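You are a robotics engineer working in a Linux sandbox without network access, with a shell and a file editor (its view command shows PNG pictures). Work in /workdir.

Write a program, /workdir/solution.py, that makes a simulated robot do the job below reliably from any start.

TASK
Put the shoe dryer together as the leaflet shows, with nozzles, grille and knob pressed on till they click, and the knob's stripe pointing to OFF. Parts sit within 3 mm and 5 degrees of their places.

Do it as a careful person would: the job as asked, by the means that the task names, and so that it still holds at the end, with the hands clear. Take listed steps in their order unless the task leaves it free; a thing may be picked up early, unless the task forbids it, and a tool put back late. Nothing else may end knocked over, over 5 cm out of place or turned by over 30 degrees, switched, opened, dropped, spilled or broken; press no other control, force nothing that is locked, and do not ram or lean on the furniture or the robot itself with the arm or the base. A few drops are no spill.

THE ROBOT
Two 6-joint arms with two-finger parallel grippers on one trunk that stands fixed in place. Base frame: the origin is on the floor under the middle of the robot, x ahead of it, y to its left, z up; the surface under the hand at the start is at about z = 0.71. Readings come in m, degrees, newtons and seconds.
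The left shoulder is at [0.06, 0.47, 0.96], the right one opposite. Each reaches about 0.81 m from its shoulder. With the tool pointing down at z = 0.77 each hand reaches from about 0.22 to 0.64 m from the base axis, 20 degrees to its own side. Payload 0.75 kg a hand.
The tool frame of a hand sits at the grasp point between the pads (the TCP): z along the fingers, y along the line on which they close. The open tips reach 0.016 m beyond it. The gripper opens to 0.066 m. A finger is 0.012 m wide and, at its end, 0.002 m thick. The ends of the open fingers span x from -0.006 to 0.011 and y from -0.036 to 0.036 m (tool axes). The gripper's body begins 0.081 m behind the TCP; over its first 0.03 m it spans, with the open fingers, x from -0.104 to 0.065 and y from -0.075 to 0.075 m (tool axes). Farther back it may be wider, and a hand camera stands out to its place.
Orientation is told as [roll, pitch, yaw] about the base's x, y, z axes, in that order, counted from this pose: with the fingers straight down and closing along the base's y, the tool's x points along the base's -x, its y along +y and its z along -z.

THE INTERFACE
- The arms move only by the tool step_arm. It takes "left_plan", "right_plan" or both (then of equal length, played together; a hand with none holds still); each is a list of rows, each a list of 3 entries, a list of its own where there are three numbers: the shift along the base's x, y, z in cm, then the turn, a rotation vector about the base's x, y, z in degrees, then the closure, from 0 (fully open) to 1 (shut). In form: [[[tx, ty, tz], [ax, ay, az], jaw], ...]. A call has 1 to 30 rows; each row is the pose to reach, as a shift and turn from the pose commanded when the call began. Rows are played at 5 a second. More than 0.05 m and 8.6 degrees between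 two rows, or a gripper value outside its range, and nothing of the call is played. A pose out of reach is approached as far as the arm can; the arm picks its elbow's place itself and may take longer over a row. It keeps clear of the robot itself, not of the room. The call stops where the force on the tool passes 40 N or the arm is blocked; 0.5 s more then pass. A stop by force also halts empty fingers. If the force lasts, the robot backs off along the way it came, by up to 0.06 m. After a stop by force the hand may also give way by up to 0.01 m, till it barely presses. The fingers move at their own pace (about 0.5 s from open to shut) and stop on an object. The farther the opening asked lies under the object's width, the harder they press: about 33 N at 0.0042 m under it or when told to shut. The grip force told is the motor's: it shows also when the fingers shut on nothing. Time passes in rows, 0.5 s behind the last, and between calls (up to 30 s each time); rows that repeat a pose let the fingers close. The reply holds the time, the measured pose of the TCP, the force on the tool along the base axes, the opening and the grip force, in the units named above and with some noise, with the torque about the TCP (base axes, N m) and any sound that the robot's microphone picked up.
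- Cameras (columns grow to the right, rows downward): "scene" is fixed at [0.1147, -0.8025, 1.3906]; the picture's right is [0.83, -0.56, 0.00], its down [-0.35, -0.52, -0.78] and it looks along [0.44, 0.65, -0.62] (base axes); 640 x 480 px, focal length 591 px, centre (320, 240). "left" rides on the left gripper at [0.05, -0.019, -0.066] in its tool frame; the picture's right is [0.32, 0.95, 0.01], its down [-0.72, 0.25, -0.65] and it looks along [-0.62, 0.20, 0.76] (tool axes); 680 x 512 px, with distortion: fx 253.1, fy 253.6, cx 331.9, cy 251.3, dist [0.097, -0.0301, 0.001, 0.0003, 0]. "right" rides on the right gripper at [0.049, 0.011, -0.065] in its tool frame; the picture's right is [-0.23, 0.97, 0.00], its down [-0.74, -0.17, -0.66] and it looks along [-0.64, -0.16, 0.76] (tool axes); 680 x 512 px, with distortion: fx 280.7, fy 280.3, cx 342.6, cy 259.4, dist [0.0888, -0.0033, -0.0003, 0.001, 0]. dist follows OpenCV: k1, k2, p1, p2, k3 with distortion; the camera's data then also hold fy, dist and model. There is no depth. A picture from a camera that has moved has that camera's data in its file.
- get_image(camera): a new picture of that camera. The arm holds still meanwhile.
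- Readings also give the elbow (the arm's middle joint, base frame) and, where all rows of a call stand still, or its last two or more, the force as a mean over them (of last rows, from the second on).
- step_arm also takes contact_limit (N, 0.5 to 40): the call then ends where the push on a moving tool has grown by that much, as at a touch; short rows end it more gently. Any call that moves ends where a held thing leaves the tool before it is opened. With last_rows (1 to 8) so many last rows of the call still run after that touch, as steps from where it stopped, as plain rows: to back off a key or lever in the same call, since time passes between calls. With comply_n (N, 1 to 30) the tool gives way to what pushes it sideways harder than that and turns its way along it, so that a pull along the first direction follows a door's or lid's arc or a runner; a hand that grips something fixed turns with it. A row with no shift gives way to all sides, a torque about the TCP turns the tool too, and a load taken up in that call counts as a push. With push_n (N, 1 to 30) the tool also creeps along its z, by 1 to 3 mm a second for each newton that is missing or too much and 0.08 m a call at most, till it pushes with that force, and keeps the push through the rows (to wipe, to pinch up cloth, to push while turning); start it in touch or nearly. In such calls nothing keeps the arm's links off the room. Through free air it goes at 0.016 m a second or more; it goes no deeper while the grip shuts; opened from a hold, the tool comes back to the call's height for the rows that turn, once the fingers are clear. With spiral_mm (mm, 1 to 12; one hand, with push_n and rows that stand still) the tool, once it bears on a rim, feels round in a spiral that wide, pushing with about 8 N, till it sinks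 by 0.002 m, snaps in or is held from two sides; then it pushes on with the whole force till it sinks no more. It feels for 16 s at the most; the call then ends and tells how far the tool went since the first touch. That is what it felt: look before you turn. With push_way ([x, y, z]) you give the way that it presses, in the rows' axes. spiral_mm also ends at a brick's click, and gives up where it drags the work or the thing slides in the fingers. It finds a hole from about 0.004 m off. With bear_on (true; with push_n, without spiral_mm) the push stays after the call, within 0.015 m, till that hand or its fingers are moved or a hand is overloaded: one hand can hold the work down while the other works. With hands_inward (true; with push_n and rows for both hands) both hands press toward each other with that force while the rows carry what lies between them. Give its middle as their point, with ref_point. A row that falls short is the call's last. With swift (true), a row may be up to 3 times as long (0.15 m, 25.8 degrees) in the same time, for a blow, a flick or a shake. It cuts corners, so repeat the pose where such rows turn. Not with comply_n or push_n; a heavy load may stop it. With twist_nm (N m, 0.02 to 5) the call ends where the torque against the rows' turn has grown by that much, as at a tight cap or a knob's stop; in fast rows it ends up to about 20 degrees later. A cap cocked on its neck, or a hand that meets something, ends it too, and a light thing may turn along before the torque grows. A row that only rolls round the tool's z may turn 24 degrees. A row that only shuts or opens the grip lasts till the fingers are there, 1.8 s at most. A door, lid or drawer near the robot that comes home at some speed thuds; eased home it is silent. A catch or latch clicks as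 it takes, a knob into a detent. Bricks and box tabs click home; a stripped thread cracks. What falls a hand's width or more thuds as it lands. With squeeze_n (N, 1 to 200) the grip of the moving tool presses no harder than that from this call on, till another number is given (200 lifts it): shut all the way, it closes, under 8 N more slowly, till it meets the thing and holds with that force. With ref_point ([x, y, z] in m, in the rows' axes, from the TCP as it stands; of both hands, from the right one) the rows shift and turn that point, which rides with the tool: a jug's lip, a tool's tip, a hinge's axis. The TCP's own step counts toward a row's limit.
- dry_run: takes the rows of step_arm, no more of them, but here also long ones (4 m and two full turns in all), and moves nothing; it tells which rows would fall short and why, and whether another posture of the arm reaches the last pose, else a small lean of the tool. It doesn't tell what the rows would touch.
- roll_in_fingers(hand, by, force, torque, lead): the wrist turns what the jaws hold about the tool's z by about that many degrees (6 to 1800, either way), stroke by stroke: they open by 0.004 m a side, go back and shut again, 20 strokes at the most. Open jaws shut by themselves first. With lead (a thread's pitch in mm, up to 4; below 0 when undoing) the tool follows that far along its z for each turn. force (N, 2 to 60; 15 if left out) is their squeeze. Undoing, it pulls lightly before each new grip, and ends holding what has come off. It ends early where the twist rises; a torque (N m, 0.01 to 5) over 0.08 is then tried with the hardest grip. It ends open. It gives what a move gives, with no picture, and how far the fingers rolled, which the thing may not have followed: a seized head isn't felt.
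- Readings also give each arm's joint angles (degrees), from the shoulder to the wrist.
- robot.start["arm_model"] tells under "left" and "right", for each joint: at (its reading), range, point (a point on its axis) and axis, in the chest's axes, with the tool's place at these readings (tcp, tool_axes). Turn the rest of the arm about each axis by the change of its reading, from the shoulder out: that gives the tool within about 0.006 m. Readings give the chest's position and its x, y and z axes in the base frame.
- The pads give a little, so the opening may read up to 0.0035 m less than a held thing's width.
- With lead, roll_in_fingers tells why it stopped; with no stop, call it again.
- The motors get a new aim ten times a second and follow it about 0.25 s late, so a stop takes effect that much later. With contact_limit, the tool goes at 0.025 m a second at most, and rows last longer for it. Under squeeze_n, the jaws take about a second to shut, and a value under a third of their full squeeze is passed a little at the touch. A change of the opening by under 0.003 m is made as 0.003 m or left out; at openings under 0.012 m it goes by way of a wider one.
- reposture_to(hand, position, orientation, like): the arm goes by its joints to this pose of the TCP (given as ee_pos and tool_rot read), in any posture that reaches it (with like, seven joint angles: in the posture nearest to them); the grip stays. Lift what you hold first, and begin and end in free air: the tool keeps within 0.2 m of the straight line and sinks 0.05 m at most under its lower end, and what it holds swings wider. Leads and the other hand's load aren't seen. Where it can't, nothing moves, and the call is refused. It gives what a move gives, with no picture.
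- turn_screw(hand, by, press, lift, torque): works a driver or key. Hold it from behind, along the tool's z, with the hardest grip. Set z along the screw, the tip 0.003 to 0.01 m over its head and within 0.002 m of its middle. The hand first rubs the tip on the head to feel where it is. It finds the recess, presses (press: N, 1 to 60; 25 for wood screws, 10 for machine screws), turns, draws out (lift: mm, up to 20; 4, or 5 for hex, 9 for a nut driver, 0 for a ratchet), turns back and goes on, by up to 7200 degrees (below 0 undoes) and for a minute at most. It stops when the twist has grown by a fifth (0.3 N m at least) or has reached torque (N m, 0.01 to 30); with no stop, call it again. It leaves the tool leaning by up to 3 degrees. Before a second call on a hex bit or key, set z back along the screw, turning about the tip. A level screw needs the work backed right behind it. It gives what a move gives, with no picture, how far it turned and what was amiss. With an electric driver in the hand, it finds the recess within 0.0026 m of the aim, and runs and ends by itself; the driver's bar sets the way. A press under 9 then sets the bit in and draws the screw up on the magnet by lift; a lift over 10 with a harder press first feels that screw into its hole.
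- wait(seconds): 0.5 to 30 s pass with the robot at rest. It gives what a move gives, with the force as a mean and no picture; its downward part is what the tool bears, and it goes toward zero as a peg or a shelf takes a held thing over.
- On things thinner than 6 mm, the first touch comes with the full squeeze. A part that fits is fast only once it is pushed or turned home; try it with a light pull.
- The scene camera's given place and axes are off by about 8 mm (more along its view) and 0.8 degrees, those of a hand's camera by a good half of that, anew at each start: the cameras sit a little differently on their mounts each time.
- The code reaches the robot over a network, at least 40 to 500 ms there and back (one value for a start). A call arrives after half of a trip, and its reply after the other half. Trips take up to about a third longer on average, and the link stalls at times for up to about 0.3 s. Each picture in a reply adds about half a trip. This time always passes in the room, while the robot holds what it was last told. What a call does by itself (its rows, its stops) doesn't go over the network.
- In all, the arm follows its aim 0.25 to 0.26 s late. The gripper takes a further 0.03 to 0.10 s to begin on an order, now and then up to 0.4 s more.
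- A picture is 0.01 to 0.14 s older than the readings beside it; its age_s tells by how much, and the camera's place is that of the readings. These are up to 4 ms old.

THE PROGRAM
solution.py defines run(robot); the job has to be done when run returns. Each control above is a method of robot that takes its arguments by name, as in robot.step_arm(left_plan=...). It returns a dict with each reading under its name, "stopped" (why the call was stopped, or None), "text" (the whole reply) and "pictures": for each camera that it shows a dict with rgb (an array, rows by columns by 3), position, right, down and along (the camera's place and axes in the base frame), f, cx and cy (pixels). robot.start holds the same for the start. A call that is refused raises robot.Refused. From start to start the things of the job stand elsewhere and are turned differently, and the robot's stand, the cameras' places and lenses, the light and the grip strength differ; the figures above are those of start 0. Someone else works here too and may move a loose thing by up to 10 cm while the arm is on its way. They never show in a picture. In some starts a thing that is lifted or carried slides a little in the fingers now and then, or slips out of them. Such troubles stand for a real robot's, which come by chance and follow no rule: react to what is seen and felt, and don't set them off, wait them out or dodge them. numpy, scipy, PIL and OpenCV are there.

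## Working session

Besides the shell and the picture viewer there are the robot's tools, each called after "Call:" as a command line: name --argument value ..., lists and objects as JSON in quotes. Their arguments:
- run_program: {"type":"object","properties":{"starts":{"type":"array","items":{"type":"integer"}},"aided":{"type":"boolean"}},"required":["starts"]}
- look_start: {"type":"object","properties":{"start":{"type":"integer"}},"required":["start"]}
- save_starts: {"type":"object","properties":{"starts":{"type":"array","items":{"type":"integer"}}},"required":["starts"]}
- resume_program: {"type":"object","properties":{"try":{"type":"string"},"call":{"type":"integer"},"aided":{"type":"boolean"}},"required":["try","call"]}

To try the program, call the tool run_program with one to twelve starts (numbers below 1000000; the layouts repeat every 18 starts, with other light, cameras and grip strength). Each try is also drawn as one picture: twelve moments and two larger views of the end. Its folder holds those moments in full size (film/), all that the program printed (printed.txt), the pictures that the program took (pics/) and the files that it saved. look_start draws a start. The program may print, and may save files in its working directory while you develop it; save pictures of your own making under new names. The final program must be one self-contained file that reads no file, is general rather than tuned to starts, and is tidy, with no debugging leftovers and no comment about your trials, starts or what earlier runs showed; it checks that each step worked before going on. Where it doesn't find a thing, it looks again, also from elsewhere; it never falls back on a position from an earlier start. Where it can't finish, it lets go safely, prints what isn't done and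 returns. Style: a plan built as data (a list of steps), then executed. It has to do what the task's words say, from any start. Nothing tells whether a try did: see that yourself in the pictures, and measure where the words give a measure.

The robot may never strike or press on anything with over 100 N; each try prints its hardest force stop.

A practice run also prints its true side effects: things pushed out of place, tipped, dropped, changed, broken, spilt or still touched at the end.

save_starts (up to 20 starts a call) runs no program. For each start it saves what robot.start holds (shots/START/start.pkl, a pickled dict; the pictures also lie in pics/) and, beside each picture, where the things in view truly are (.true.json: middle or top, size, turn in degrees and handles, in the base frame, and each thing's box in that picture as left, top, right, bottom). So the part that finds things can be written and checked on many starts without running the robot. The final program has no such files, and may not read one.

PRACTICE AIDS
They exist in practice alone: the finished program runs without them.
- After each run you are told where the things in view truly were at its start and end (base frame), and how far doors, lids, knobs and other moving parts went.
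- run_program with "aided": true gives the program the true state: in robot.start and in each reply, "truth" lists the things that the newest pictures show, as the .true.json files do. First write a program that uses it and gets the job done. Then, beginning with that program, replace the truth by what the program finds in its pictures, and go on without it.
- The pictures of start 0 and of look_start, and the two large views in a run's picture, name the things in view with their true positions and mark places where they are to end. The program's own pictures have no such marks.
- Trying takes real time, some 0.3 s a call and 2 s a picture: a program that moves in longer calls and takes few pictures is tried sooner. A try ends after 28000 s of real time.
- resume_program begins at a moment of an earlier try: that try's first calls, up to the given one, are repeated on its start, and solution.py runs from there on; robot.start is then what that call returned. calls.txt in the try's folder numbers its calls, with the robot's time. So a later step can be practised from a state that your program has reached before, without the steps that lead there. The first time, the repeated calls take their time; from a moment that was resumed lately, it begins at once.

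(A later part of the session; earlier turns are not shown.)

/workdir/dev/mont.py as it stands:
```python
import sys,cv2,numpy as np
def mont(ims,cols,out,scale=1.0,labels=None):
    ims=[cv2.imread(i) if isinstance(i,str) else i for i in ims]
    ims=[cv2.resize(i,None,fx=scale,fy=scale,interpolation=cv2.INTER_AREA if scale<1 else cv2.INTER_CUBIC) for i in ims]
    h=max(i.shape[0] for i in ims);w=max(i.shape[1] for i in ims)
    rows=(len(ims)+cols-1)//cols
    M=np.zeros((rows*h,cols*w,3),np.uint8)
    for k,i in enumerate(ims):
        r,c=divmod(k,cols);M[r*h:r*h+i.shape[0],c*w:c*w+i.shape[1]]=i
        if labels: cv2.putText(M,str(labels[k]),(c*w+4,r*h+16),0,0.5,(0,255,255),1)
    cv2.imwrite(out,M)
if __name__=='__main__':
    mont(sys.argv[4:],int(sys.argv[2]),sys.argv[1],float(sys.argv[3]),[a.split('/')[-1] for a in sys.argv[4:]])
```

```bash
cd /workdir && cat src/a_head.py src/e_find.py
```

```text
"""Assemble the shoe dryer with two soft arms and their hand cameras.

The robot first photographs the table from many postures and calibrates its own joints and
cameras on those pictures.  It finds the base and the parts by fitting their shapes to the
pictures, then works through PLAN.  Each part is looked at again before it is gripped,
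measured in the fingers, set on its seat, pressed home and checked.  Units: m, rad, N.
"""
import copy
import itertools
from dataclasses import dataclass

import cv2
import numpy as np
from scipy import ndimage
from scipy.spatial import KDTree
from scipy.spatial.transform import Rotation

MM = 1e-3
DEG = np.pi / 180
UP = np.array([0.0, 0.0, 1.0])


class Setback(Exception):
    """An action did not have its effect; the step looks again and starts over."""


# ---------------------------------------------------------------- geometry

def shift(x=0.0, y=0.0, z=0.0):
    """Translations as 4 x 4 poses; the arguments broadcast."""
    offset = np.stack(np.broadcast_arrays(x, y, z), -1)
    pose = np.tile(np.eye(4), offset.shape[:-1] + (1, 1))
    pose[..., :3, 3] = offset
    return pose


def turn(axis, angle):
    """Rotations about "x", "y" or "z" as 4 x 4 poses."""
    i, j = {"x": (1, 2), "y": (2, 0), "z": (0, 1)}[axis]
    pose = np.tile(np.eye(4), np.shape(angle) + (1, 1))
    pose[..., i, i] = pose[..., j, j] = np.cos(angle)
    pose[..., j, i] = np.sin(angle)
    pose[..., i, j] = -pose[..., j, i]
    return pose


def nudge(twist):
    """The pose made of a shift and a rotation vector."""
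    pose = shift(*twist[:3])
    pose[:3, :3] = cv2.Rodrigues(np.asarray(twist[3:6], float))[0]
    return pose


def twist_of(pose):
    return np.r_[pose[:3, 3], Rotation.from_matrix(pose[:3, :3]).as_rotvec()]


def inverse(pose):
    return np.linalg.inv(pose)


def to_world(pose, points):
    return points @ np.swapaxes(pose[..., :3, :3], -1, -2) + (
        pose[..., None, :3, 3] if pose.ndim > 2 else pose[:3, 3])


def to_local(pose, points):
    return (points - pose[:3, 3]) @ pose[:3, :3]


def length(vectors):
    return np.sqrt(np.einsum("...i,...i", vectors, vectors))


def unit(vectors):
    return vectors / (length(vectors)[..., None] + 1e-12)


def angle_between(a, b):
    """How far the orientations of two poses differ."""
    trace = (a[..., :3, :3] * b[..., :3, :3]).sum((-1, -2))
    return np.arccos(np.clip((trace - 1) / 2, -1, 1))


def wrapped(angle):
    return (angle + np.pi) % (2 * np.pi) - np.pi


def tool_pose(point, heading, lean, spin=0.0):
    """The tool at a point, its fingers leaning from straight down toward a heading."""
    return shift(*point) @ turn("z", heading) @ turn("y", np.pi - lean) @ turn("z", spin)


# ---------------------------------------------------------------- finding things

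WORK_AREA = ((0.16, -0.68), (0.6, 1.32))     # corner and size
RESTING = [9, 9, 6, 15, 15, 25, 0]           # the leeway for fitting a part that lies about


def best_views(views, point, count, size=0.02):
    """The nearest pictures that show a place whole."""
    corners = point + size * np.r_[np.eye(3), -np.eye(3)]
    shares = [view.shows(view.project(corners)).mean() for view in views]
    order = sorted(range(len(views)), key=lambda k: length(views[k].eye - point) / (shares[k] + 1e-3))
    return [views[k] for k in order[:count] if shares[k] > 0.3]


def overlay(views, ground, measure):
    """The mean over pictures of a measure taken on a level grid: what lies at that level adds up."""
    total, weight = 0, 0.1
    for view in views:
        plan, worth = view.from_above(ground)
        worth = cv2.erode(worth, np.ones((3, 3), "u1"))
        total, weight = total + worth * measure(view, plan.astype("f4")), weight + worth
    return total / weight


def peaks(heat, apart, count, least):
    cells = np.argwhere((heat == ndimage.maximum_filter(heat, apart)) & (heat > least))
    return sorted(map(tuple, cells), key=lambda cell: -heat[cell])[:count]


def bar_filter(heat, half, margin, heading):
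    """The mean in a turned rectangle around each cell, less the mean in a margin round it; in cells."""
    reach = int(np.hypot(*half) + 1.5 * margin)
    x, y = np.mgrid[-reach:reach + 1, -reach:reach + 1]
    beyond = np.maximum(np.abs(x * np.cos(heading) + y * np.sin(heading)) - half[0],
                        np.abs(y * np.cos(heading) - x * np.sin(heading)) - half[1])
    inner = np.clip(0.5 - beyond, 0, 1)
    outer = np.clip(margin + 0.5 - beyond, 0, 1) - inner
    return cv2.filter2D(heat.astype("f4"), -1, inner / inner.sum() - outer / outer.sum(),
                        borderType=cv2.BORDER_CONSTANT)


def base_guesses(views, table):
    """Poses at which a white block of the base's size stands, the likeliest first."""
    def whiteness(view, plan):
        glare = np.percentile(view.rgb[::8, ::8, 1], 97)
        return view.likeness(plan, None) * np.clip(3 * plan[..., 1] / glare - 1.2, 0, 1)

    step = 4 * MM
    ground = ground_grid(*WORK_AREA, step, table + 0.9 * DECK_HEIGHT)
    white = overlay(views, ground, whiteness)
    headings = np.arange(-90, 90, 3) * DEG
    heat = np.array([bar_filter(white, BASE.half[:2] / step, 6, heading) for heading in headings])
    places = [shift(*ground[cell][:2], table + DECK_HEIGHT) @ turn("z", headings[heat.argmax(0)[cell]])
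              for cell in peaks(heat.max(0), 15, 2, 0.1)]
    offsets = sorted(itertools.product((0, -0.01, 0.01), repeat=2), key=np.linalg.norm)
    return [place @ shift(*offset) @ turn("z", half_turn)
            for offset in offsets for place in places for half_turn in (0, np.pi)]


def find_dryer(dryer, views, table, leeway):
    """The dryer, fitted to the place where the pictures show it."""
    for guess in base_guesses(views, table):
        seen = fit(dryer.moved_to(guess), best_views(views, guess[:3, 3], 10, 0.05) or views, leeway,
                   reaches=(14, 9, 5, 3))
        if seen.match > 0.48:
            return seen
    raise Setback("the dryer's base was not found")


def edge_directions(view, plan):
    """Edges as complex numbers: their strength, and twice the direction across them."""
    smooth = cv2.GaussianBlur(plan, (0, 0), 0.7)
    slope = cv2.Sobel(smooth, -1, 0, 1) + 1j * cv2.Sobel(smooth, -1, 1, 0)
    doubled = (slope * slope) @ np.ones(3, "f4") / (8 * smooth[..., 1] + 320) ** 2
    return doubled / (np.abs(doubled) + 0.08 ** 2)


def stances(kind):
    """The ways in which a part can rest on the table."""
    upright = [np.eye(4)] if kind.two_ended else [np.eye(4), turn("x", np.pi)]
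    headings = turn("z", np.arange(0, 180 if kind.two_ended else 360, 45) * DEG)
    if kind.is_round:
        return upright + [*(headings @ turn("y", np.pi / 2))]
    return [heading @ side for side in (np.eye(4), turn("x", np.pi / 2), turn("y", np.pi / 2))
            for heading in headings]


class Search:
    """Looks in a set of pictures for loose parts that rest at about one level."""

    def __init__(self, views, level, scale, area=WORK_AREA):
        self.views, self.level, self.scale, self.area = views, level, scale, area
        self.edge_maps = []

    def tint_map(self, kind, height):
        ground = ground_grid(*self.area, 3 * MM, self.level + height)
        return ground, overlay(self.views, ground, lambda view, plan: view.likeness(plan, kind.tint))

    def blob_guesses(self, kind):
        ground, heat = self.tint_map(kind, 0.02)
        heat = ndimage.gaussian_filter(heat, 3) - 0.7 * ndimage.gaussian_filter(heat, 9)
        return [(ground[cell], stances(kind)) for cell in peaks(heat, 9, 9, 0.1)]

    def pipe_guesses(self):
        ground, low = self.tint_map(PIPE, 0.018)
        upright = np.minimum(low, self.tint_map(PIPE, 0.1)[1]) * self.tint_map(PIPE, 0.06)[1]
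        headings = np.arange(0, 180, 7.5) * DEG
        lying = np.array([bar_filter(low, (19, 4.5), 3, heading) for heading in headings])
        return ([(ground[cell], [np.eye(4)]) for cell in peaks(ndimage.gaussian_filter(upright, 2.5), 9, 6, 0.1)]
                + [(ground[cell], [turn("z", headings[lying.argmax(0)[cell]]) @ turn("y", np.pi / 2)])
                   for cell in peaks(lying.max(0), 9, 6, 0.35)])

    def ring_guesses(self, kind):
        step = 1.5 * MM
        if not self.edge_maps:
            for height in (0.017, 0.022, 0.027):
                ground = ground_grid(*self.area, step, self.level + height)
                self.edge_maps.append((ground, overlay(self.views, ground, edge_directions)))
        x, y = np.mgrid[-24:25, -24:25]
        ring = np.exp(-0.5 * (np.hypot(x, y) - kind.half[0] * self.scale / step) ** 2)
        ring = ring / ring.sum() * np.exp(2j * np.arctan2(y, x))
        heat = np.max([sum(cv2.filter2D(part(edges).astype("f4"), -1, part(ring).astype("f4"))
                           for part in (np.real, np.imag)) for _, edges in self.edge_maps], 0)
        return [(self.edge_maps[0][0][cell], stances(kind)[:2]) for cell in peaks(heat, 17, 12, 0.08)]

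    def wheel_guesses(self, kind, rise):
        """Places where a ring stands on its edge, so high over the level."""
        def grey_edges(view, plan):
            return 3 + np.log(0.05 + np.abs(edge_directions(view, plan)) * cv2.blur(view.likeness(plan, None), (3, 3)))

        step, (radius, _, half), heat = 2 * MM, kind.half * self.scale, 0
        rests = turn("z", np.arange(0, 180, 10) * DEG) @ turn("y", np.pi / 2)
        for angle in np.linspace(-0.7, 1.4, 8):
            ground = ground_grid(*self.area, step, self.level + rise + radius * (1 + np.sin(angle)))
            edges = np.exp(overlay(self.views, ground, grey_edges))
            edges -= ndimage.gaussian_filter(edges, 3)
            rims = to_world(rests, np.c_[np.zeros(4), CORNERS[:4] * (radius * np.cos(angle), half)])
            heat += np.array([sum(np.roll(edges, cells, (0, 1)) for cells in rim)
                              for rim in np.round(rims[..., :2] / step).astype(int)])
        return [(ground[cell], rests[heat.argmax(0)[cell]] @ turn("x", np.array([0, np.pi])))
                for cell in peaks(heat.max(0), 15, 4, 0)]

    def stripe_guesses(self):
        def brightness(_, plan):
            level = np.log(plan.min(-1) + 15)
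            return level - cv2.morphologyEx(level, cv2.MORPH_OPEN, np.ones((6, 6), "u1"))

        guesses, headings = [], np.arange(0, 180, 15) * DEG
        for height in (0.019, 0.027):
            ground = ground_grid(*self.area, 1.5 * MM, self.level + height)
            bright = overlay(self.views, ground, brightness)
            heat = np.array([bar_filter(bright, (4.3, 1.2), 4, heading) for heading in headings])
            for cell, back in itertools.product(peaks(heat.max(0), 21, 3, 0.2), (0, np.pi)):
                rest = turn("z", headings[heat.argmax(0)[cell]] + back)
                guesses.append((ground[cell] - STRIPE.at[0] * rest[:3, 0], [rest]))
        return guesses

    def candidates(self, kind, others, lost):
        """What may be parts of a kind apart from the others, each with the pictures that show it.

        Lost parts may also have fallen straight down, or onto their edge."""
        guesses = (self.pipe_guesses() if kind is PIPE else self.blob_guesses(kind) if kind.tint else
                   self.ring_guesses(kind) + (self.stripe_guesses() if kind is KNOB else []))
        guesses += [(np.r_[part.centre[:2], self.level + 0.02], [shift(*-part.centre) @ part.pose]) for part in lost]
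        if lost and not kind.tint:
            guesses += self.wheel_guesses(kind, 0) + self.wheel_guesses(kind, BOARD)
        tried = []
        for place, rests in guesses:
            views = best_views(self.views, place, 7)
            if not views or any(other.kind.is_part and length(other.centre - place) < 0.02 for other in others):
                continue
            body = Body(kind, np.eye(4), self.scale)
            poses = [shift(*place[:2], self.level + 5 * MM + body.moved_to(rest).depth()) @ rest for rest in rests]
            body = best_fit(body, poses, views, RESTING, others)
            if kind.tint and 0.2 < body.match < 0.5:
                around = shift(*CORNERS[:4].T * 6 * MM)[:, None] @ poses
                body = best_fit(body, [body.pose, *around.reshape(-1, 4, 4)], views, RESTING, others)
            if body.match > 0.25:
                tried.append((best_fit(body, body.pose @ wobbles(kind), views, RESTING, others), views))
        return tried


def surest(candidates, others, count, least):
    """Up to so many of the candidates, each in a place of its own and with a rating of at least so much."""
    found = []
    while candidates and len(found) < count:
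        ratings = [rating(body, views, [*others, *found]) for body, views in candidates]
        trace("rated", candidates[0][0].kind.name, np.sort(ratings)[::-1][:3])  # DEV
        if max(ratings) < least:
            break
        found.append(candidates.pop(int(np.argmax(ratings)))[0])
    return found


def wobbles(kind):
    """Small turns, and an about-turn, that get a fit out of a false rest."""
    tips = [turn(axis, angle * DEG) for axis in "xy" for angle in (-18, 18)]
    return np.array([np.eye(4), *tips, turn("x", np.pi)])[:1 if kind is PIPE else 5 if kind.two_ended else 6]


def rating(body, views, others):
    """How surely a fitted body is there: by its edges and by the colours in its outline, in several pictures."""
    belt = to_world(body.pose, turn("z", np.arange(0, 360, 15) * DEG)[:, :3, 0] * (body.half - 0.5 * MM))
    if any((other.distance(belt) < -0.7 * MM).mean() > 0.15
           or length(other.centre - body.centre) < 0.02 * other.kind.is_part for other in others):
        return 0.0
    shares = []
    for view in views:
        points = body.edges(view, others)[0]
        points = np.vstack([body.centre + (points - body.centre) * part for part in (0.4, 0.65, 0.9)])
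        pixels = view.project(points)
        if body.kind is KNOB and (view.eye - body.centre) @ body.pose[:3, 2] > 0:
            stripe = to_world(body.pose, STRIPE.at + np.outer([-4, 0, 4], [MM, 0, 0]))
            gaps = length(np.cross(stripe[:, None] - view.eye, unit(points - view.eye)))
            pixels = pixels[gaps.min(0) > 4.5 * MM]
        if len(pixels) > 20:
            colours = sample(view.rgb, pixels)
            fitting = view.likeness(colours, body.kind.tint)
            if not body.kind.tint:
                fitting = 1 - 4 * fitting * (colours[:, 2] > 1.7 * np.percentile(colours[:, 2], 40) + 12)
            shares.append(fitting.mean())
    colouring = np.clip(np.percentile(shares or [0], 60) / 0.8, 0, 1)
    return body.match * colouring * min(1, len(shares) / 3) - 0.1 * body.doubts
```

```bash
cd /workdir && cat src/h_scout.py src/j_run.py
```

```text
# ---------------------------------------------------------------- looking about

# Poses of the right tool for the first pictures: x, y, z, then heading, lean and facing in degrees.
SURVEY = [(0.30, -0.12, 0.98, 0, 0, 30), (0.49, -0.08, 0.91, 0, 20, 20), (0.42, -0.13, 0.94, -60, 35, 130),
          (0.36, -0.41, 0.92, -60, 40, 110), (0.43, -0.51, 0.92, -50, 15, 120), (0.36, -0.36, 0.93, 40, 25, 40),
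          (0.50, -0.36, 0.96, 180, 10, 10), (0.44, -0.39, 0.93, 40, 35, -110), (0.47, -0.15, 0.94, 110, 40, -60),
          (0.38, -0.13, 0.94, 140, 45, 10), (0.50, -0.40, 0.96, 110, 40, -50), (0.39, -0.38, 0.91, 160, 35, 0),
          (0.33, -0.44, 0.97, 110, 40, -30)]
ROUGH_TABLE = 0.71


class Scout:
    """Takes the arms through free air and keeps what is known of the room up to date."""

    def __init__(self, robot):
        self.arms = [Arm(robot, side) for side in ("left", "right")]
        self.room = None

    def other(self, arm):
        return self.arms[arm is self.arms[0]]

    def nearest(self, point):
        return min(self.arms, key=lambda arm: length(arm.shoulder - point))

    def park(self, arm):
        goal = arm.joints_for(tool_pose([0.33, -0.55 * arm.sign, 1.02], -15 * DEG * arm.sign, 10 * DEG))
        arm.regain_aim()
        if np.abs(arm.q - goal).max() > 8 * DEG:
            arm.follow(self.room.route(arm, goal) if self.room else [goal])

    def travel(self, arm, goal, opening=OPENING):
        """Take an arm to a posture, with the other arm out of the way."""
        if arm.leeway(goal) < -5.5 * DEG:
            raise Setback(f"the {arm.side} arm can't reach that far")
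        self.park(self.other(arm))
        arm.regain_aim()
        if not arm.load:
            arm.opening = min(opening, OPENING)
        arm.follow(self.room.route(arm, goal), 0.6 if arm.load else 0.9)

    def look_round(self, arm, point, distance, count):
        views = []
        for q in viewpoints(self.room, arm, point, distance, count):
            self.travel(arm, q)
            views.append(arm.look())
        return views

    def sweep(self):
        """Pictures of the whole table, by both arms."""
        views = []
        for arm in self.arms:
            self.park(arm)
        for arm in self.arms:
            for x, y, z, *angles in SURVEY:
                heading, lean, facing = np.array(angles) * DEG * [arm.sign, 1, arm.sign]
                arm.follow([arm.joints_for(tool_pose([x, y * arm.sign, z], heading, lean, heading - facing))])
                views.append(arm.look())
            self.park(arm)
            balance_colours(arm, views)
        return views

    def survey(self):
        """Calibrate the robot, then find the base, the parts and the free space."""
        views, calibration = self.sweep(), Calibration(self.arms)
        calibration.add(views, ROUGH_TABLE + 0.02)
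        calibration.solve()
        self.room = Room(find_dryer(Body(BASE, np.eye(4), 1.0), views, ROUGH_TABLE, [12, 12, 10, 1, 1, 6, 3]))
        close = [view for arm in self.arms for view in self.look_round(arm, self.room.base.centre, 0.23, 3)]
        calibration.add(close, ROUGH_TABLE + 0.02)
        miss = calibration.solve()
        views += close
        base = fit(self.room.base, best_views(views, self.room.base.centre, 16, 0.05), [12, 12, 10, 1, 1, 6, 3])
        trace("base", miss, base.match, base.centre, base.scale)  # DEV
        if miss > 0.6 or fit(base, close, [1, 1, 1, 0, 0, 1, 0]).match < 0.45:
            raise Setback("the pictures of the base don't agree")
        level = shift(*base.centre) @ turn("z", np.arctan2(base.pose[1, 0], base.pose[0, 0]))
        calibration.reframe(level @ inverse(base.pose))
        self.room = Room(base.moved_to(level))
        self.find_parts(views, 0.27)
        self.room.chart(views, calibration.cloud())
        keep("room", [a.errors for a in self.arms], [(b.kind.name, b.pose, b.scale) for b in self.room.bodies], self.room.boards, self.room.flat, self.room.clutter)  # DEV

    def find_parts(self, views, least):
        """Search pictures for the missing parts: on the table, and lost ones on the base as well."""
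        room, base = self.room, self.room.base
        table = Search(views, room.table, base.scale)
        on_base = [Search(views, base.centre[2] + rise, base.scale, (base.centre[:2] - 0.15, (0.3, 0.3)))
                   for rise in (0, 0.02, 0.1)]
        for kind in filter(room.missing, KIT):
            lost = room.lost(kind)
            candidates = [found for search in [table, *on_base][:None if lost else 1]
                          for found in search.candidates(kind, room.known(), lost)]
            for found, _ in candidates:
                found.doubts = room.doubts_about(found)
            for found in surest(candidates, room.known(), room.missing(kind), least):
                trace("found", kind.name, found.centre * 100, round(np.arccos(found.pose[2, 2]) / DEG), found.match)  # DEV
                room.note(found)

    def seek_parts(self, kind):
        """Look for lost parts round their last places and, for a kind that is needed, over the whole table."""
        room = self.room
        for part in room.lost():
            if part in room.parts:
                near = np.r_[np.clip(part.centre[:2], (0.25, -0.55), (0.62, 0.55)), room.table + 0.03]
                self.find_parts(self.look_round(self.nearest(near), near, 0.25, 5), 0.42)
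        if room.missing(kind):
            views = []
            for arm, x, y in itertools.product(self.arms, (0.3, 0.45, 0.62), (0.05, 0.25, 0.45)):
                views += self.look_round(arm, np.array([x, -y * arm.sign, room.table]), 0.28, 2)
            for part in room.loose():
                part.lost = True
            self.find_parts(views, 0.27)

    def examine(self, arm, part):
        """Look closely at a loose part and at the others round it; tells whether all are in their places."""
        room, views = self.room, self.look_round(arm, part.centre, 0.17, 2)
        around = [other for other in room.loose() if other is not part]
        seen = likelier(fit(part, views, [5, 5, 2, 1, 1, 8, 0], room.known()),
                        best_fit(part, part.pose @ wobbles(part.kind), views, RESTING, room.known()))
        trace("examined", (seen.centre - part.centre) / MM, angle_between(seen.pose, part.pose) / DEG, np.arccos(min(1, seen.pose[2, 2])) / DEG, seen.match, seen.shown)  # DEV
        part.doubt(seen, 0.33)
        if seen.match > 0.33:
            part.pose = seen.pose
        for other in around:
            near = [view for view in views if length(view.eye - other.centre) < 0.35]
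            if near:
                other.doubt(fit(other, near, [3, 3, 1, 2, 2, 6, 0], room.known()), 0.15)
        return not any(other.lost for other in [part, *around])

    def sight_dryer(self, views):
        """The dryer as pictures show it, and how far its sockets have moved; infinite if it doesn't show."""
        dryer = self.room.dryer()
        seen = fit(dryer, views, [3, 3, 0, 0, 0, 1, 0], self.room.loose())
        sockets = np.array(SOCKETS) * MM
        moved = length(to_world(seen.pose, sockets) - to_world(dryer.pose, sockets)).max()
        trace("dryer", moved / MM, seen.match, seen.shown)  # DEV
        return seen, moved if seen.match > 0.38 else np.inf

    def check_dryer(self, arm=None):
        """Look at the dryer from all round: find it again if it was moved, and see that its parts are on it."""
        room = self.room
        views = self.look_round(arm or self.nearest(room.base.centre), room.base.centre, 0.27, 4)
        seen, moved = self.sight_dryer(views)
        if np.isinf(moved):
            seen = find_dryer(room.dryer(), views, room.table, [12, 12, 0, 0, 0, 6, 0])
        if moved > 1 * MM:
            room.move_dryer(seen.pose)
        trace("review", np.array([fit(part, views, [1, 1, 1, 1, 1, 2, 0], room.known()).match for part in room.seated()]))  # DEV
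        for part in room.seated():
            part.doubt(fit(part, views, [1, 1, 1, 1, 1, 2, 0], room.known()), 0.12)


# ---------------------------------------------------------------- the plan

@dataclass
class Step:
    """An action of the Fitter; it is repeated, with the seats that are still free, until it has worked."""
    name: str
    action: callable
    seats: list = ()
    tries: int = 0
    setbacks: int = 0       # since it last worked

    def free_seats(self):
        return [seat for seat in self.seats if not seat.is_filled()]

    def is_done(self):
        return not self.free_seats() if self.seats else self.tries and not self.setbacks

    def is_hopeless(self):
        return self.setbacks >= 9 or self.tries >= 6 + 6 * len(self.seats)


def make_plan():
    """The leaflet's steps in their order."""
    return [
        Step("find the base and the parts", Fitter.survey),
        Step("scent cartridge into its slot", Fitter.mount, [Seat(CARTRIDGE, SLOT, 0.3, 13.5, force=22, tight=True)]),
        Step("air filter into its well", Fitter.mount, [Seat(FILTER, WELL, 0, 10, short=4)]),
        Step("knob onto its shaft", Fitter.mount, [Seat(KNOB, SHAFT, 0.4, 8.5, tight=True, clicks=True)]),
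        Step("knob's stripe to OFF", Fitter.turn_off),
        Step("grille over the filter", Fitter.mount, [Seat(GRILLE, WELL, 0.1, 10, clicks=True)]),
        Step("drip cups round the sockets", Fitter.mount, [Seat(CUP, at, 0.5, 28.3) for at in SOCKETS]),
        Step("air pipes into the sockets", Fitter.mount, [Seat(PIPE, at, 0.6, 28) for at in SOCKETS]),
        Step("nozzles onto the pipes", Fitter.mount,
             [Seat(NOZZLE, at, 102.4, 13, tight=True, clicks=True) for at in SOCKETS]),
        Step("look the dryer over", Fitter.check_dryer),
    ]


def attempt(robot, action, *arguments):
    """Try an action; tells whether it ran to its end."""
    try:
        action(*arguments)
    except (Setback, robot.Refused) as setback:
        print("Setback:", setback)
        trace("SETBACK", setback)  # DEV
        return False
    return True


def run(robot):
    fitter, plan = Fitter(robot), make_plan()
    undone = plan
    while undone and not undone[0].is_hopeless():
        step = undone[0]
        worked = attempt(robot, step.action, fitter, *step.free_seats())
        step.tries, step.setbacks = step.tries + 1, 0 if worked else step.setbacks + 1
        if not worked and not any(attempt(robot, fitter.recover) for _ in range(4)):
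            break
        undone = [step for step in plan if not step.is_done()]
    if not any(attempt(robot, fitter.withdraw) for _ in range(3)):
        print("The hands could not be taken clear.")
    print("Not done: " + "; ".join(step.name for step in undone) if undone else "The shoe dryer is assembled.")
```

```bash
cd /workdir && cat src/i_fitter.py
```

```text
# ---------------------------------------------------------------- handling parts

def backed_off(tool, distance):
    return shift(z=distance / 2) @ tool @ shift(z=-distance / 2)


class Handler(Scout):
    """Takes parts, carries them and sets them down."""

    def confirm(self, arm, part, leeway):
        """Correct a part's pose by a new picture; a Setback if that doesn't show it there."""
        seen = fit(part, [arm.look()], leeway, self.room.known())
        trace("seen", (seen.centre - part.centre) / MM, angle_between(seen.pose, part.pose) / DEG, seen.match, seen.shown)  # DEV
        part.doubt(seen, patience=0 if part.seat else 2)
        if part.lost:
            raise Setback(f"the {part.kind.name} is no longer where it was")
        if seen.match > 0.22:
            part.pose = seen.pose

    def close_on(self, part, grip):
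        """Close in on a part, looking as the hand comes nearer, and grip it."""
        arm, width = grip.arm, grip_width(part, grip.hold)
        self.travel(arm, arm.joints_for(backed_off(part.pose @ grip.hold, 0.07)), width + grip.slack)
        self.confirm(arm, part, [3, 3, 0.5, 1.5, 1.5, 4, 0])
        arm.move(backed_off(part.pose @ grip.hold, 0.035))
        self.confirm(arm, part, [2, 2, 0.5, 1, 1, 3, 0.5])
        for slack in (grip.slack, 4 * MM, -1.5 * MM):       # draws a finger off a neighbour that it lands on
            arm.opening = width + slack
            if arm.settle(part.pose @ grip.hold, FINGERTIP, 1.3 * MM) < 3 * MM:
                break
        self.confirm(arm, part, [1, 1, 0.3, 0.5, 0.5, 2, 2])
        if length(arm.miss(part.pose @ grip.hold, FINGERTIP)) > 4 * MM:
            raise Setback(f"the fingers did not get round the {part.kind.name}")
        arm.work_fingers(0)
        trace("closed", arm.width / MM, width / MM)  # DEV
        if not -5.5 * MM < arm.width - width < 1.5 * MM:
            if not part.seat:
                part.lose()
            raise Setback(f"the fingers did not close on the {part.kind.name}")
        arm.hold(part, shift(*-to_local(arm.tool, part.centre)[1] * arm.tool[:3, 1]) @ part.pose)
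        arm.taken_from, part.doubts = part.pose, 0

    def take(self, part, grip):
        self.close_on(part, grip)
        grip.arm.move(shift(z=0.035) @ grip.arm.tool)
        self.measure_load(grip.arm)

    def measure_load(self, arm):
        """See how the part lies in the fingers: as before, sunk by its weight, pivoted, or slid some other way."""
        part, views, others, axes = arm.load, [arm.look()], self.room.known(), arm.tool[:3, :3]
        level = unit(np.cross(axes[:, 1], UP))
        still = fit(part, views, [0.4, 0.2, 0.4, 0.5, 0.8, 0.5, 1], others, axes, (5, 3))
        sunk = best_fit(part, shift(z=np.linspace(0, -10, 5) * MM) @ part.pose, views, [1, 0.3, 2, 2, 3, 2, 0.5],
                        others, axes=np.c_[level, axes[:, 1], np.cross(level, axes[:, 1])], reaches=(5, 3))
        pivots = arm.tool @ shift(z=12 * MM) @ turn("y", np.array([-6, -3, 3, 6]) * DEG) @ shift(z=-12 * MM)
        pivoted = best_fit(part, pivots @ arm.held, views, [1, 0.3, 1, 1, 3, 1, 0.5], others, axes=axes, reaches=(5, 3))
        slid = fit(part, views, [4, 0.5, 4, 4, 8, 4, 0.5], others, axes, (18, 10, 5, 3))
        trust = {still: 1.15, sunk: 1, pivoted: 1, slid: 0.9}
        seen = max(trust, key=lambda trial: trust[trial] * trial.match)
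        trace("inhand", arm.held[:3, 3] / MM, still.match, sunk.match, slid.match, (seen.centre - part.centre) / MM, angle_between(seen.pose, part.pose) / DEG, arm.width / MM, "SLID" * (seen is not still))  # DEV
        keep("inhand", part.kind.name, inverse(arm.tool) @ seen.pose, part.scale, arm.held)  # DEV
        arm.hold(part, seen.pose)

    def bring_over(self, arm, goal, height):
        """Carry the part to above a goal, turned as suits the arm; gives the goal so turned."""
        part = arm.load
        goals = goal @ free_turns(part.kind)
        costs = reach_costs(self.room, arm, part, shift(z=3 * MM) @ goals @ inverse(arm.held), arm.width + LEAVING)
        if not np.isfinite(costs.min()) and goal is not arm.taken_from:
            raise Setback(f"the {part.kind.name} can't be set down as it is held")
        goal = goals[costs.argmin()]
        self.travel(arm, arm.joints_for(shift(z=height + 0.025) @ goal @ inverse(arm.held)))
        return goal

    def let_go(self, arm, tool, point):
        arm.push(tool, point, 0)
        arm.load = None
        arm.work_fingers(arm.width + LEAVING + 2 * MM)
        arm.move(shift(z=0.02) @ backed_off(arm.tool, 0.04))

    def set_down(self, arm, goal):
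        """Stand the part on the table."""
        goal = self.bring_over(arm, goal, 0.01)
        self.measure_load(arm)
        tool, middle = goal @ inverse(arm.held), arm.held[:3, 3]
        arm.move(tool, 0.15)
        for _ in range(4):
            tool = shift(z=min(0.0, arm.miss(tool, middle)[2])) @ tool
            arm.push(tool, middle, 3)
            if arm.miss(tool, middle)[2] > -2.5 * MM:
                break
        self.let_go(arm, tool, middle)

    def handiest(self, tools, costs):
        """Of tool poses with costs for each arm, the cheapest arm and pose."""
        if not np.isfinite(np.min(costs)):
            raise Setback("neither hand can get there")
        return self.arms[np.min(costs, 1).argmin()], tools[np.min(costs, 0).argmin()]

    def draw_near(self):
        """If the base stands too far off, take it by the walls of its slot and slide it nearer."""
        room, way = self.room, self.room.base_slide(self.arms)
        if length(way) > 0.015:
            trace("DRAW", way * 100)  # DEV
            headings, leans = np.mgrid[0:360:90, -60:65:5].reshape(2, -1) * DEG
            tools = room.base.pose @ tool_pose((SLOT + 5 * UP) * MM, headings, leans) @ shift(*-FINGERTIP)
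            arm, tool = self.handiest(tools, [
                reach_costs(room, arm, None, tools, 0.052) + posture_cost(arm, arm.joints_for(shift(*way) @ tools))
                for arm in self.arms])
            self.travel(arm, arm.joints_for(backed_off(tool, 0.07)), 0.052)
            arm.settle(tool, FINGERTIP, 1.3 * MM)
            arm.work_fingers(0)
            arm.move(shift(*way) @ tool, 0.12)
            room.move_dryer(shift(*arm.miss(tool, FINGERTIP)[:2]) @ room.base.pose)
            self.let_go(arm, arm.tool, FINGERTIP)
            self.check_dryer(arm)

    def free_hands(self):
        """Lift the hands straight out of the work, and stand what they hold on the table."""
        for arm in self.arms if self.room else ():
            if arm.load and (arm.load.seat or arm.dropped_load()):
                arm.load.lost, arm.load = not arm.load.seat, None
            if arm.tool[2, 3] < self.room.table + 0.25:
                if not arm.load:
                    arm.work_fingers(arm.width + LEAVING)
                rises = np.linspace(max(0.05, self.room.table + 0.17 - arm.tool[2, 3]), 0, 8)
                tools = shift(z=rises) @ arm.tool
                arm.move(tools[np.argmax(arm.leeway(arm.joints_for(tools)) > -5 * DEG)])
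        for arm in self.arms:
            if arm.load:
                self.measure_load(arm)
                self.set_down(arm, Planner(self.room, self.arms, arm.load).nearest_rest(arm))

    def recover(self):
        """After a setback: note where it came, free the hands and see where the dryer stands."""
        if self.room and self.room.parts:
            self.room.snags += [arm.tool for arm in self.arms]
            self.free_hands()
            self.check_dryer()

    def withdraw(self):
        self.free_hands()
        for arm in self.arms:
            self.park(arm)


# ---------------------------------------------------------------- fitting parts

@dataclass(eq=False)
class Seat:
    """A part's place on the base; lengths in mm."""
    kind: Kind
    at: tuple               # on the deck
    height: float           # of the part's underside over the deck
    entry: float            # how far above that the part meets its seat
    force: float = 4        # the least push that it gets, N
    short: float = 0        # how far above home the fingers may have to let go
    tight: bool = False     # it may bind as soon as it enters
    clicks: bool = False
    part: Body = None

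    def pose(self, base):
        middle = np.array(self.at) * MM + UP * (self.height * MM + self.kind.half[2])
        return base.pose @ shift(*middle * base.scale)

    def errors(self, part, base):
        """How far a part lies beside and above its place, and by what angle it is off."""
        offset = inverse(self.pose(base)) @ part.pose
        if self.kind.is_round and self.kind is not KNOB:
            angle = np.arccos(min(1, abs(offset[2, 2]) if self.kind.two_ended else offset[2, 2]))
        else:
            angle = angle_between(offset, free_turns(self.kind)).min()
        return length(offset[:2, 3]), offset[2, 3], angle

    def is_filled(self):
        return self.part is not None and self.part.seat is self

    def fill(self, part, base):
        self.part, part.seat, part.pose = part, self, self.pose(base)


# Tries at finding a seat's mouth: the offset outward from the shoulder and sideways (mm), and how much the
# arm wavers (degrees).  An arm that is held up creeps outward, so most of them begin farther in.
PROBES = [(0, 0, 0), (0, 0, 0.4), (-2, 0, 0.5), (-1, 1.5, 0.5), (-1, -1.5, 0.5), (-3.5, 0, 0.5), (1.5, 0, 0.5),
          (-2.5, 2.5, 0.5), (-2.5, -2.5, 0.5), (0.5, 2.8, 0.5), (0.5, -2.8, 0.5)]
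PUSHES = (4, 9, 14, 18, 3, 22, 26)      # N; the pause frees a part that has jammed


class Fitter(Handler):
    """Puts parts on the dryer."""

    def choose(self, seats):
        """Share the parts among the seats; gives part, grip and seat for the most awkward pair, if any works."""
        parts = self.room.loose(seats[0].kind)
        goals = [shift(z=seat.short * MM) @ seat.pose(self.room.base) for seat in seats]
        grips = [[*map(Planner(self.room, self.arms, part).first_leg, goals)] for part in parts]
        pairings = ([(part, row[k], seats[k]) for part, row, k in zip(parts, grips, order)]
                    for order in itertools.permutations(range(len(seats))))
        pairs = min(pairings, key=lambda pairs: sum(min(grip.cost, 99) for _, grip, _ in pairs))
        return max((pair for pair in pairs if np.isfinite(pair[1].cost)), key=lambda pair: pair[1].cost, default=None)

    def make_way(self, kind):
        """For parts that can't be taken: look for them anew or, if that was done, set a neighbour aside."""
        room, parts = self.room, self.room.loose(kind)
        pairs = [(length((other.centre - part.centre)[:2]) - other.depth(), part, other)
                 for part in parts if part.doubts for other in room.loose() if other is not part]
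        for gap, part, other in sorted(pairs, key=lambda pair: pair[0]):
            grip = Planner(room, self.arms, other).away_from(part.centre) if gap < 0.07 else Grip(np.inf)
            if np.isfinite(grip.cost):
                trace("ASIDE", other.kind.name, gap, grip.cost, grip.goal[:3, 3] * 100)  # DEV
                if self.examine(grip.arm, other):
                    self.take(other, grip)
                    self.set_down(grip.arm, grip.goal)
                return
        for part in parts:
            part.lose()
        raise Setback(f"no {kind.name} within reach was found")

    def line_up(self, arm, goal):
        """Measure the part in the fingers; gives the tool's pose that puts it at a goal, and the part's foot."""
        self.measure_load(arm)
        home = goal @ inverse(arm.held)
        return home, to_local(home, goal[:3, 3] - UP * arm.load.half[2])

    def enter(self, arm, goal, seat):
        """Feel the part into the mouth of its seat; gives the tool's pose at home and the part's foot."""
        entry = seat.entry * MM * self.room.base.scale
        outward = unit((goal[:3, 3] - arm.shoulder) * [1, 1, 0]) * MM
        for out, aside, sway in PROBES:
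            arm.move(shift(z=entry + 13 * MM) @ goal @ inverse(arm.held), 0.2)
            home, foot = self.line_up(arm, goal)
            tried = shift(*out * outward + aside * np.cross(UP, outward)) @ home
            arm.settle(shift(z=entry + 3.5 * MM) @ tried, foot, 1 * MM)
            arm.feel_down(shift(z=entry - 3.5 * MM) @ tried, sway * DEG)
            trace("dip", sway, arm.miss(home, foot) / MM - UP * entry / MM)  # DEV
            if arm.miss(home, foot)[2] > entry - 4 * MM:
                arm.bear_down(tried, foot, (2, 6, 11) if seat.tight and sway else (2, 6), entry - 4 * MM)
            if arm.miss(home, foot)[2] < entry - 4 * MM or arm.clicked():
                return tried, foot
        raise Setback(f"the {arm.load.kind.name} does not find its seat")

    def drive_home(self, arm, goal, seat):
        """Enter the seat and push the part home; if it sticks, see whether it has cocked, and right it."""
        home, foot = self.enter(arm, goal, seat)
        if arm.miss(home, foot)[2] > 12 * MM:
            arm.move(shift(z=3 * MM) @ home, 0.12)
        enough = (-6 if seat.clicks else seat.short + 1.5) * MM
        for _ in range(3):
            arm.bear_down(home, foot, PUSHES, enough, seat.force)
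            if arm.clicked() or arm.miss(home, foot)[2] < enough:
                break
            arm.push(home, foot, 0)
            home, foot = self.line_up(arm, goal)
            trace("STUCK", arm.miss(home, foot) / MM, angle_between(home, arm.tool) / DEG)  # DEV
            arm.push(home, foot, 0)
        self.let_go(arm, home, foot)

    def insert(self, arm, seat):
        """Put the part that an arm holds on its seat."""
        def hover():
            goal = shift(z=seat.short * MM) @ seat.pose(self.room.base)
            return shift(z=-seat.short * MM) @ self.bring_over(arm, goal, (seat.entry + 15) * MM)

        part, goal = arm.load, hover()
        if self.sight_dryer([arm.look()])[1] > 2 * MM:
            self.check_dryer(self.other(arm))
            goal = hover()
        arm.heard = ""
        try:
            self.drive_home(arm, goal, seat)
        finally:
            if arm.clicked():
                seat.fill(part, self.room.base)

    def press_top(self, part, seat):
        """Press a part home with the tips of shut fingers."""
        headings, leans, spins = np.mgrid[0:360:15, 0:55:5, 0:360:90].reshape(3, -1) * DEG
        tools = tool_pose(part.centre + UP * part.half[2], headings, leans, spins) @ shift(*-FINGERTIP)
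        arm, tool = self.handiest(tools, [reach_costs(self.room, arm, part, tools, 0.0) + 2 * leans ** 2
                                          for arm in self.arms])
        self.travel(arm, arm.joints_for(shift(z=0.045) @ tool))
        arm.work_fingers(0)
        arm.settle(shift(z=7 * MM) @ tool, FINGERTIP, 1.3 * MM)
        arm.heard = ""
        arm.bear_down(tool, FINGERTIP, (3, 10, 16, 21, 25, 28))
        if arm.clicked():
            seat.fill(part, self.room.base)
        arm.push(tool, FINGERTIP, 0)
        arm.move(shift(z=0.045) @ tool)

    def inspect(self, arm, part, seat):
        """See how a part sits: squarely on its seat, unless another pose fits clearly better."""
        room, views = self.room, self.look_round(arm, part.centre, 0.17, 2)
        dryer, moved = self.sight_dryer(views)
        if moved > 3 * MM:
            self.check_dryer(arm)
        elif moved > 1 * MM:
            room.move_dryer(dryer.pose)
        places = seat.pose(room.base) @ free_turns(part.kind)
        place = places[angle_between(places, part.pose).argmin()]
        square = best_fit(part, shift(z=np.array([0, 5, 10]) * MM) @ place, views,
                          [0.7, 0.7, 2, 0.4, 0.4, 6, 0], room.known())
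        askew = best_fit(part, [part.pose, *shift(z=seat.entry * MM / 2) @ place @ wobbles(part.kind)[:5]],
                         views, RESTING, room.known())
        seen = likelier(square, askew, 0.04 if seat.clicks else 0.1)
        part.pose = seen.pose
        trace("RESULT", part.kind.name, np.array(seat.errors(part, room.base)) / [MM, MM, DEG], square.match, askew.match, np.array(seat.errors(askew, room.base)) / [MM, MM, DEG])  # DEV
        if seen.match < (0.1 if part.seat else 0.22):
            part.lose()
            raise Setback(f"the {part.kind.name} is not on its seat")
        return seat.errors(part, room.base)

    def secure(self, arm, part, seat):
        """Check a part that was put on its seat, and press it again if it is proud, cocked or has not clicked."""
        aside, above, angle = self.inspect(arm, part, seat)
        for height, tilt in ((1.5 * MM, 2.2 * DEG), (2.2 * MM, 3.5 * DEG)):
            is_home = above < height and abs(part.pose[2, 2]) > np.cos(tilt) and (part.seat or not seat.clicks)
            if is_home or aside > 5 * MM or part.kind in (CUP, PIPE):
                break
            self.press_top(part, seat)
            aside, above, angle = self.inspect(arm, part, seat)
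        in_place = aside < 2.5 * MM and above < 2.2 * MM and angle < 4.5 * DEG
        if part.seat or (in_place and not seat.clicks):
            seat.fill(part, self.room.base)
        elif in_place and part.kind is NOZZLE:
            self.take_back(part, seat)
        else:
            raise Setback(f"the {part.kind.name} does not sit right")

    def take_back(self, nozzle, seat):
        """A nozzle that is home and won't click is on a pipe's wrong end: lift it off, to turn the pipe over."""
        self.take(nozzle, Planner(self.room, self.arms, nozzle).in_place(nozzle.pose))
        pipe = next(pipe for pipe in self.room.seated(PIPE) if pipe.seat.at == seat.at)
        pipe.seat, pipe.pose = None, pipe.pose @ turn("x", np.pi)
        raise Setback("a nozzle does not click on this end of its pipe")

    def mount(self, *seats):
        """Bring one part onto one of the seats, or to a place from which it can get there."""
        self.seek_parts(seats[0].kind)
        self.draw_near()
        choice = self.choose(seats)
        if not choice:
            self.make_way(seats[0].kind)
            return
        part, grip, seat = choice
        trace("====", part.kind.name, grip.arm.side, "lean", np.arccos(-grip.hold[2, 2]) / DEG, "cost", grip.cost, "seat" if grip.direct else "relay")  # DEV
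        planned = part.pose
        if not self.examine(grip.arm, part):
            return
        if length(part.centre - planned[:3, 3]) > 3 * MM or angle_between(part.pose, planned) > 5 * DEG:
            grip = Planner(self.room, self.arms, part).first_leg(shift(z=seat.short * MM) @ seat.pose(self.room.base))
            trace("replanned", grip.arm.side, grip.cost, grip.direct)  # DEV
        if np.isfinite(grip.cost):
            self.take(part, grip)
            if grip.direct:
                self.insert(grip.arm, seat)
                self.secure(grip.arm, part, seat)
                self.room.snags.clear()
            else:
                self.set_down(grip.arm, grip.goal)

    def turn_off(self):
        """Check that the knob's stripe points to OFF, and turn the knob if it doesn't."""
        knob = self.room.seated(KNOB)[0]
        for tolerance in (2, 2.5, 3, 4):
            if self.inspect(self.nearest(knob.centre), knob, knob.seat)[2] < tolerance * DEG:
                return
            off = knob.seat.pose(self.room.base)
            grip = Planner(self.room, self.arms, knob).in_place(off)
            self.close_on(knob, grip)
            lack = twist_of(off @ inverse(knob.pose))[5]
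            trace("TURN", lack / DEG)  # DEV
            grip.arm.move(knob.pose @ turn("z", lack) @ inverse(grip.arm.held), 0.15)
            self.let_go(grip.arm, grip.arm.tool, FINGERTIP)
        raise Setback("the knob's stripe does not come to OFF")
```

```bash
cd /workdir && cat dev/lib.py dev/rec.py dev/q.sh; ls runs/019_start76; cat runs/019_start76/printed.txt; cat runs/019_start76/log.txt | head -60
```

```text
import glob,sys,pickle,time
exec(compile(''.join(open(f).read() for f in sorted(glob.glob('/workdir/src/*.py'))),'/tmp/_all.py','exec'))
open('/tmp/_all.py','w').write(''.join(open(f).read() for f in sorted(glob.glob('/workdir/src/*.py'))))
sys.path.insert(0,'/workdir/dev')
from mont import mont
np.set_printoptions(precision=2,suppress=True,linewidth=200,floatmode='fixed',sign=' ')
class FakeRobot:
    def __init__(s,start): s.start=start
import os,json
def records(run):
    out=[]
    with open(f'/workdir/runs/{run}/rec.pkl','rb') as f:
        while True:
            try: out.append(pickle.load(f))
            except Exception: break
    files=[f for f in sorted(glob.glob(f'/workdir/runs/{run}/pics/*.png'),key=lambda f:int(os.path.basename(f).split('_')[0])) if not os.path.basename(f).startswith('000')]
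    k=0
    for name,kw,r in out:
        if name=='get_image' and k<len(files): r['file']=files[k];k+=1
    return out
def picture(kw,r):
    p=dict(r['pictures'][kw['camera']]);p['rgb']=np.ascontiguousarray(cv2.imread(r['file'])[...,::-1]);return p
def layout_run(n): return ('008' if n<6 else '009')+f'_start{n}'
def dataset(n):
    run=layout_run(n) if isinstance(n,int) else n
    R=records(run);arms={h:Arm(FakeRobot(R[0][2]),h) for h in('left','right')}
    f=f'/workdir/runs/{run}/errors.npy'
    if os.path.exists(f):
        for a,e in zip(arms.values(),np.load(f)): a.correct(e)
    V=[];truth={}
    for name,kw,r in R:
        for t in r.get('truth') or []:
            if not any(k[0]==t['name'] and np.linalg.norm(np.subtract(k[1],t['centre']))<.015 for k in truth): truth[t['name'],tuple(t['centre'])]=t
        if 'time_s' in r:
            for a in arms.values(): a.read(r)
        if name=='get_image': V.append(View(arms[kw['camera']],picture(kw,r)))
    return list(arms.values()),V,list(truth.values())
def commands(R):
    """yield (index, side, arm, aims per row, reply) for step_arm calls"""
    arms={h:Arm(FakeRobot(R[0][2]),h) for h in('left','right')};cmd={}
    for i,(name,kw,r) in enumerate(R):
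        if not isinstance(r,dict): continue
        if name=='reposture_to':
            T=shift(*kw['position']);T[:3,:3]=Rotation.from_euler('xyz',kw['orientation'],True).as_matrix();cmd[kw['hand']]=T@turn('y',np.pi);arms[kw['hand']].read(r)
        if name=='step_arm':
            h='left' if 'left_plan' in kw else 'right';a=arms[h];Ts=[]
            if h not in cmd: continue
            for s,t,j in kw[h+'_plan']:
                T=cmd[h].copy();T[:3,3]+=np.array(s)/100;T[:3,:3]=Rotation.from_rotvec(t,True).as_matrix()@T[:3,:3];Ts.append(T)
            cmd[h]=T;a.before=a.q;a.read(r)
            yield i,h,a,a.joints_for(np.array(Ts),True),r
def zoom(v,P,half,n=300,pts=None,gamma=.75):
    P=np.array(P,float);z=unit(P-v.eye);x=unit(np.cross(z,[0.001,0,1]));y=np.cross(z,x)
    a,b=np.meshgrid(*[np.linspace(-half,half,n)]*2)
    im=cv2.remap(v.rgb[...,::-1].copy(),v.project(P+a[...,None]*x+b[...,None]*y).astype('f4'),None,cv2.INTER_CUBIC)
    im=(255*(im/255)**gamma).astype('u1')
    if pts is not None and len(pts):
        d=pts-v.eye;d=d/(d@z)[:,None]*length(P-v.eye)
        for u,w in zip((d@x/half+1)/2*(n-1),(d@y/half+1)/2*(n-1)):
            if abs(u)<1e4 and abs(w)<1e4: cv2.circle(im,(int(u*8),int(w*8)),6,(0,0,255),-1,cv2.LINE_AA,3)
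    return im
def nearest(V,P,k,r=.02):
    P=np.array(P);o=P+np.r_[np.eye(3),-np.eye(3)]*r
    return sorted([v for v in V if v.shows(v.project(o)).all()],key=lambda v:length(v.eye-P))[:k]
def trace(*a): pass
KN={k.name:k for k in(CARTRIDGE,FILTER,KNOB,GRILLE,CUP,PIPE,NOZZLE,BASE)}
def load_room(n):
    run=layout_run(n);R=records(run);arms=[Arm(FakeRobot(R[0][2]),h) for h in('left','right')]
    E,Bs,boards,flat,clutter,cl=pickle.load(open(f'/workdir/runs/{run}/room.pkl','rb'))
    for a,e in zip(arms,E): a.correct(e)
    Bs=[Body(KN[k],p,s) for k,p,s in Bs];room=Room(Bs[0]);room.parts=Bs[1:];room.boards,room.flat,room.clutter=boards,flat,clutter
    return arms,room
def kept(run):
    out=[]
    with open(f'/workdir/runs/{run}/keep.pkl','rb') as f:
        while True:
            try: out.append(pickle.load(f))
            except Exception: break
    return out
class Run:
    """views by call number, with the run's own calibration"""
    def __init__(s,run):
        s.R=records(run);s.K=kept(run);s.arms={h:Arm(FakeRobot(s.R[0][2]),h) for h in('left','right')}
        E,Bs=[k for k in s.K if k[1]=='room'][0][2][:2]
        for a,e in zip(s.arms.values(),E): a.correct(e)
        s.bodies=[Body(KN[k],p,sc) for k,p,sc in Bs];s.base=s.bodies[0]
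        s.pics=[i for i,(n,kw,r) in enumerate(s.R) if n=='get_image']
        V=[s.view(i) for i in s.pics[:26]]
        for a in s.arms.values(): balance_colours(a,V)
    def view(s,i):
        j=i
        while not(isinstance(s.R[j][2],dict) and 'time_s' in s.R[j][2]): j-=1
        n,kw,r=s.R[i];a=s.arms[kw['camera']];a.read(s.R[j][2]);v=View(a,picture(kw,r));v.call=i;return v
    def views(s,a,b): return [s.view(i) for i in s.pics if a<=i<=b]
def inhand(r,c):
    a=[k[2] for k in r.K if k[0]==c and k[1]=='inhand'][0];v=r.view(c);return v,Body(KN[a[0]],v.tool@a[1],a[2])

# ---- dev recorder (not part of the final program)
import pickle as _pickle, traceback as _tb, time as _time
np.set_printoptions(precision=2,suppress=True,linewidth=200,floatmode='fixed')
class _Rec:
    def __init__(s,robot):
        s._r=robot;s.start=robot.start;s.Refused=robot.Refused;s.n=0;s.pics=0;s.last=robot.start
        s._f=open('rec.pkl','wb');s._put('start',{},robot.start)
    def _put(s,name,kw,r):
        if isinstance(r,dict):
            r=dict(r);r['pictures']={c:{k:v for k,v in p.items() if k!='rgb'} for c,p in r.get('pictures',{}).items()}
        _pickle.dump((name,kw,r),s._f);s._f.flush()
    def __getattr__(s,name):
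        def f(**kw):
            s.n+=1
            try: r=getattr(s._r,name)(**kw)
            except s.Refused as e: s._put(name,kw,str(e));trace('REFUSED',name,str(e));raise
            s.last=r;s._put(name,kw,r);return r
        return f
def trace(*a):
    with open('log.txt','a') as f: print(_ROBOT.n,*['%.2f'%x if isinstance(x,float) else x for x in a],file=f)
def keep(tag,*a):
    with open('keep.pkl','ab') as f: _pickle.dump((_ROBOT.n,tag,a),f)
_run=run
def run(robot):
    global _ROBOT
    _ROBOT=_Rec(robot)
    try: _run(_ROBOT)
    except Exception: print(_tb.format_exc()[-900:])
    print('cpu %.0f s, calls %d'%(_time.process_time(),_ROBOT.n))
#!/bin/bash
# run python from stdin with the dev lib
cd /workdir; (echo "from lib import *"; cat) > dev/_q$$.py; python dev/_q$$.py "$@"; rm dev/_q$$.py
calls.txt
film
film.png
log.txt
pics
printed.txt
rec.pkl
solution.py
Setback: the pictures of the base don't agree
Setback: the dryer's base was not found
Setback: the dryer's base was not found
Setback: the dryer's base was not found
Setback: the dryer's base was not found
Setback: the dryer's base was not found
Not done: find the base and the parts; scent cartridge into its slot; air filter into its well; knob onto its shaft; knob's stripe to OFF; grille over the filter; drip cups round the sockets; air pipes into the sockets; nozzles onto the pipes; look the dryer over
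cpu 137 s, calls 346
75 base 0.25 0.46 [ 0.55 -0.09  0.76] 1.03
75 SETBACK the pictures of the base don't agree
130 SETBACK the dryer's base was not found
184 SETBACK the dryer's base was not found
238 SETBACK the dryer's base was not found
292 SETBACK the dryer's base was not found
346 SETBACK the dryer's base was not found
```

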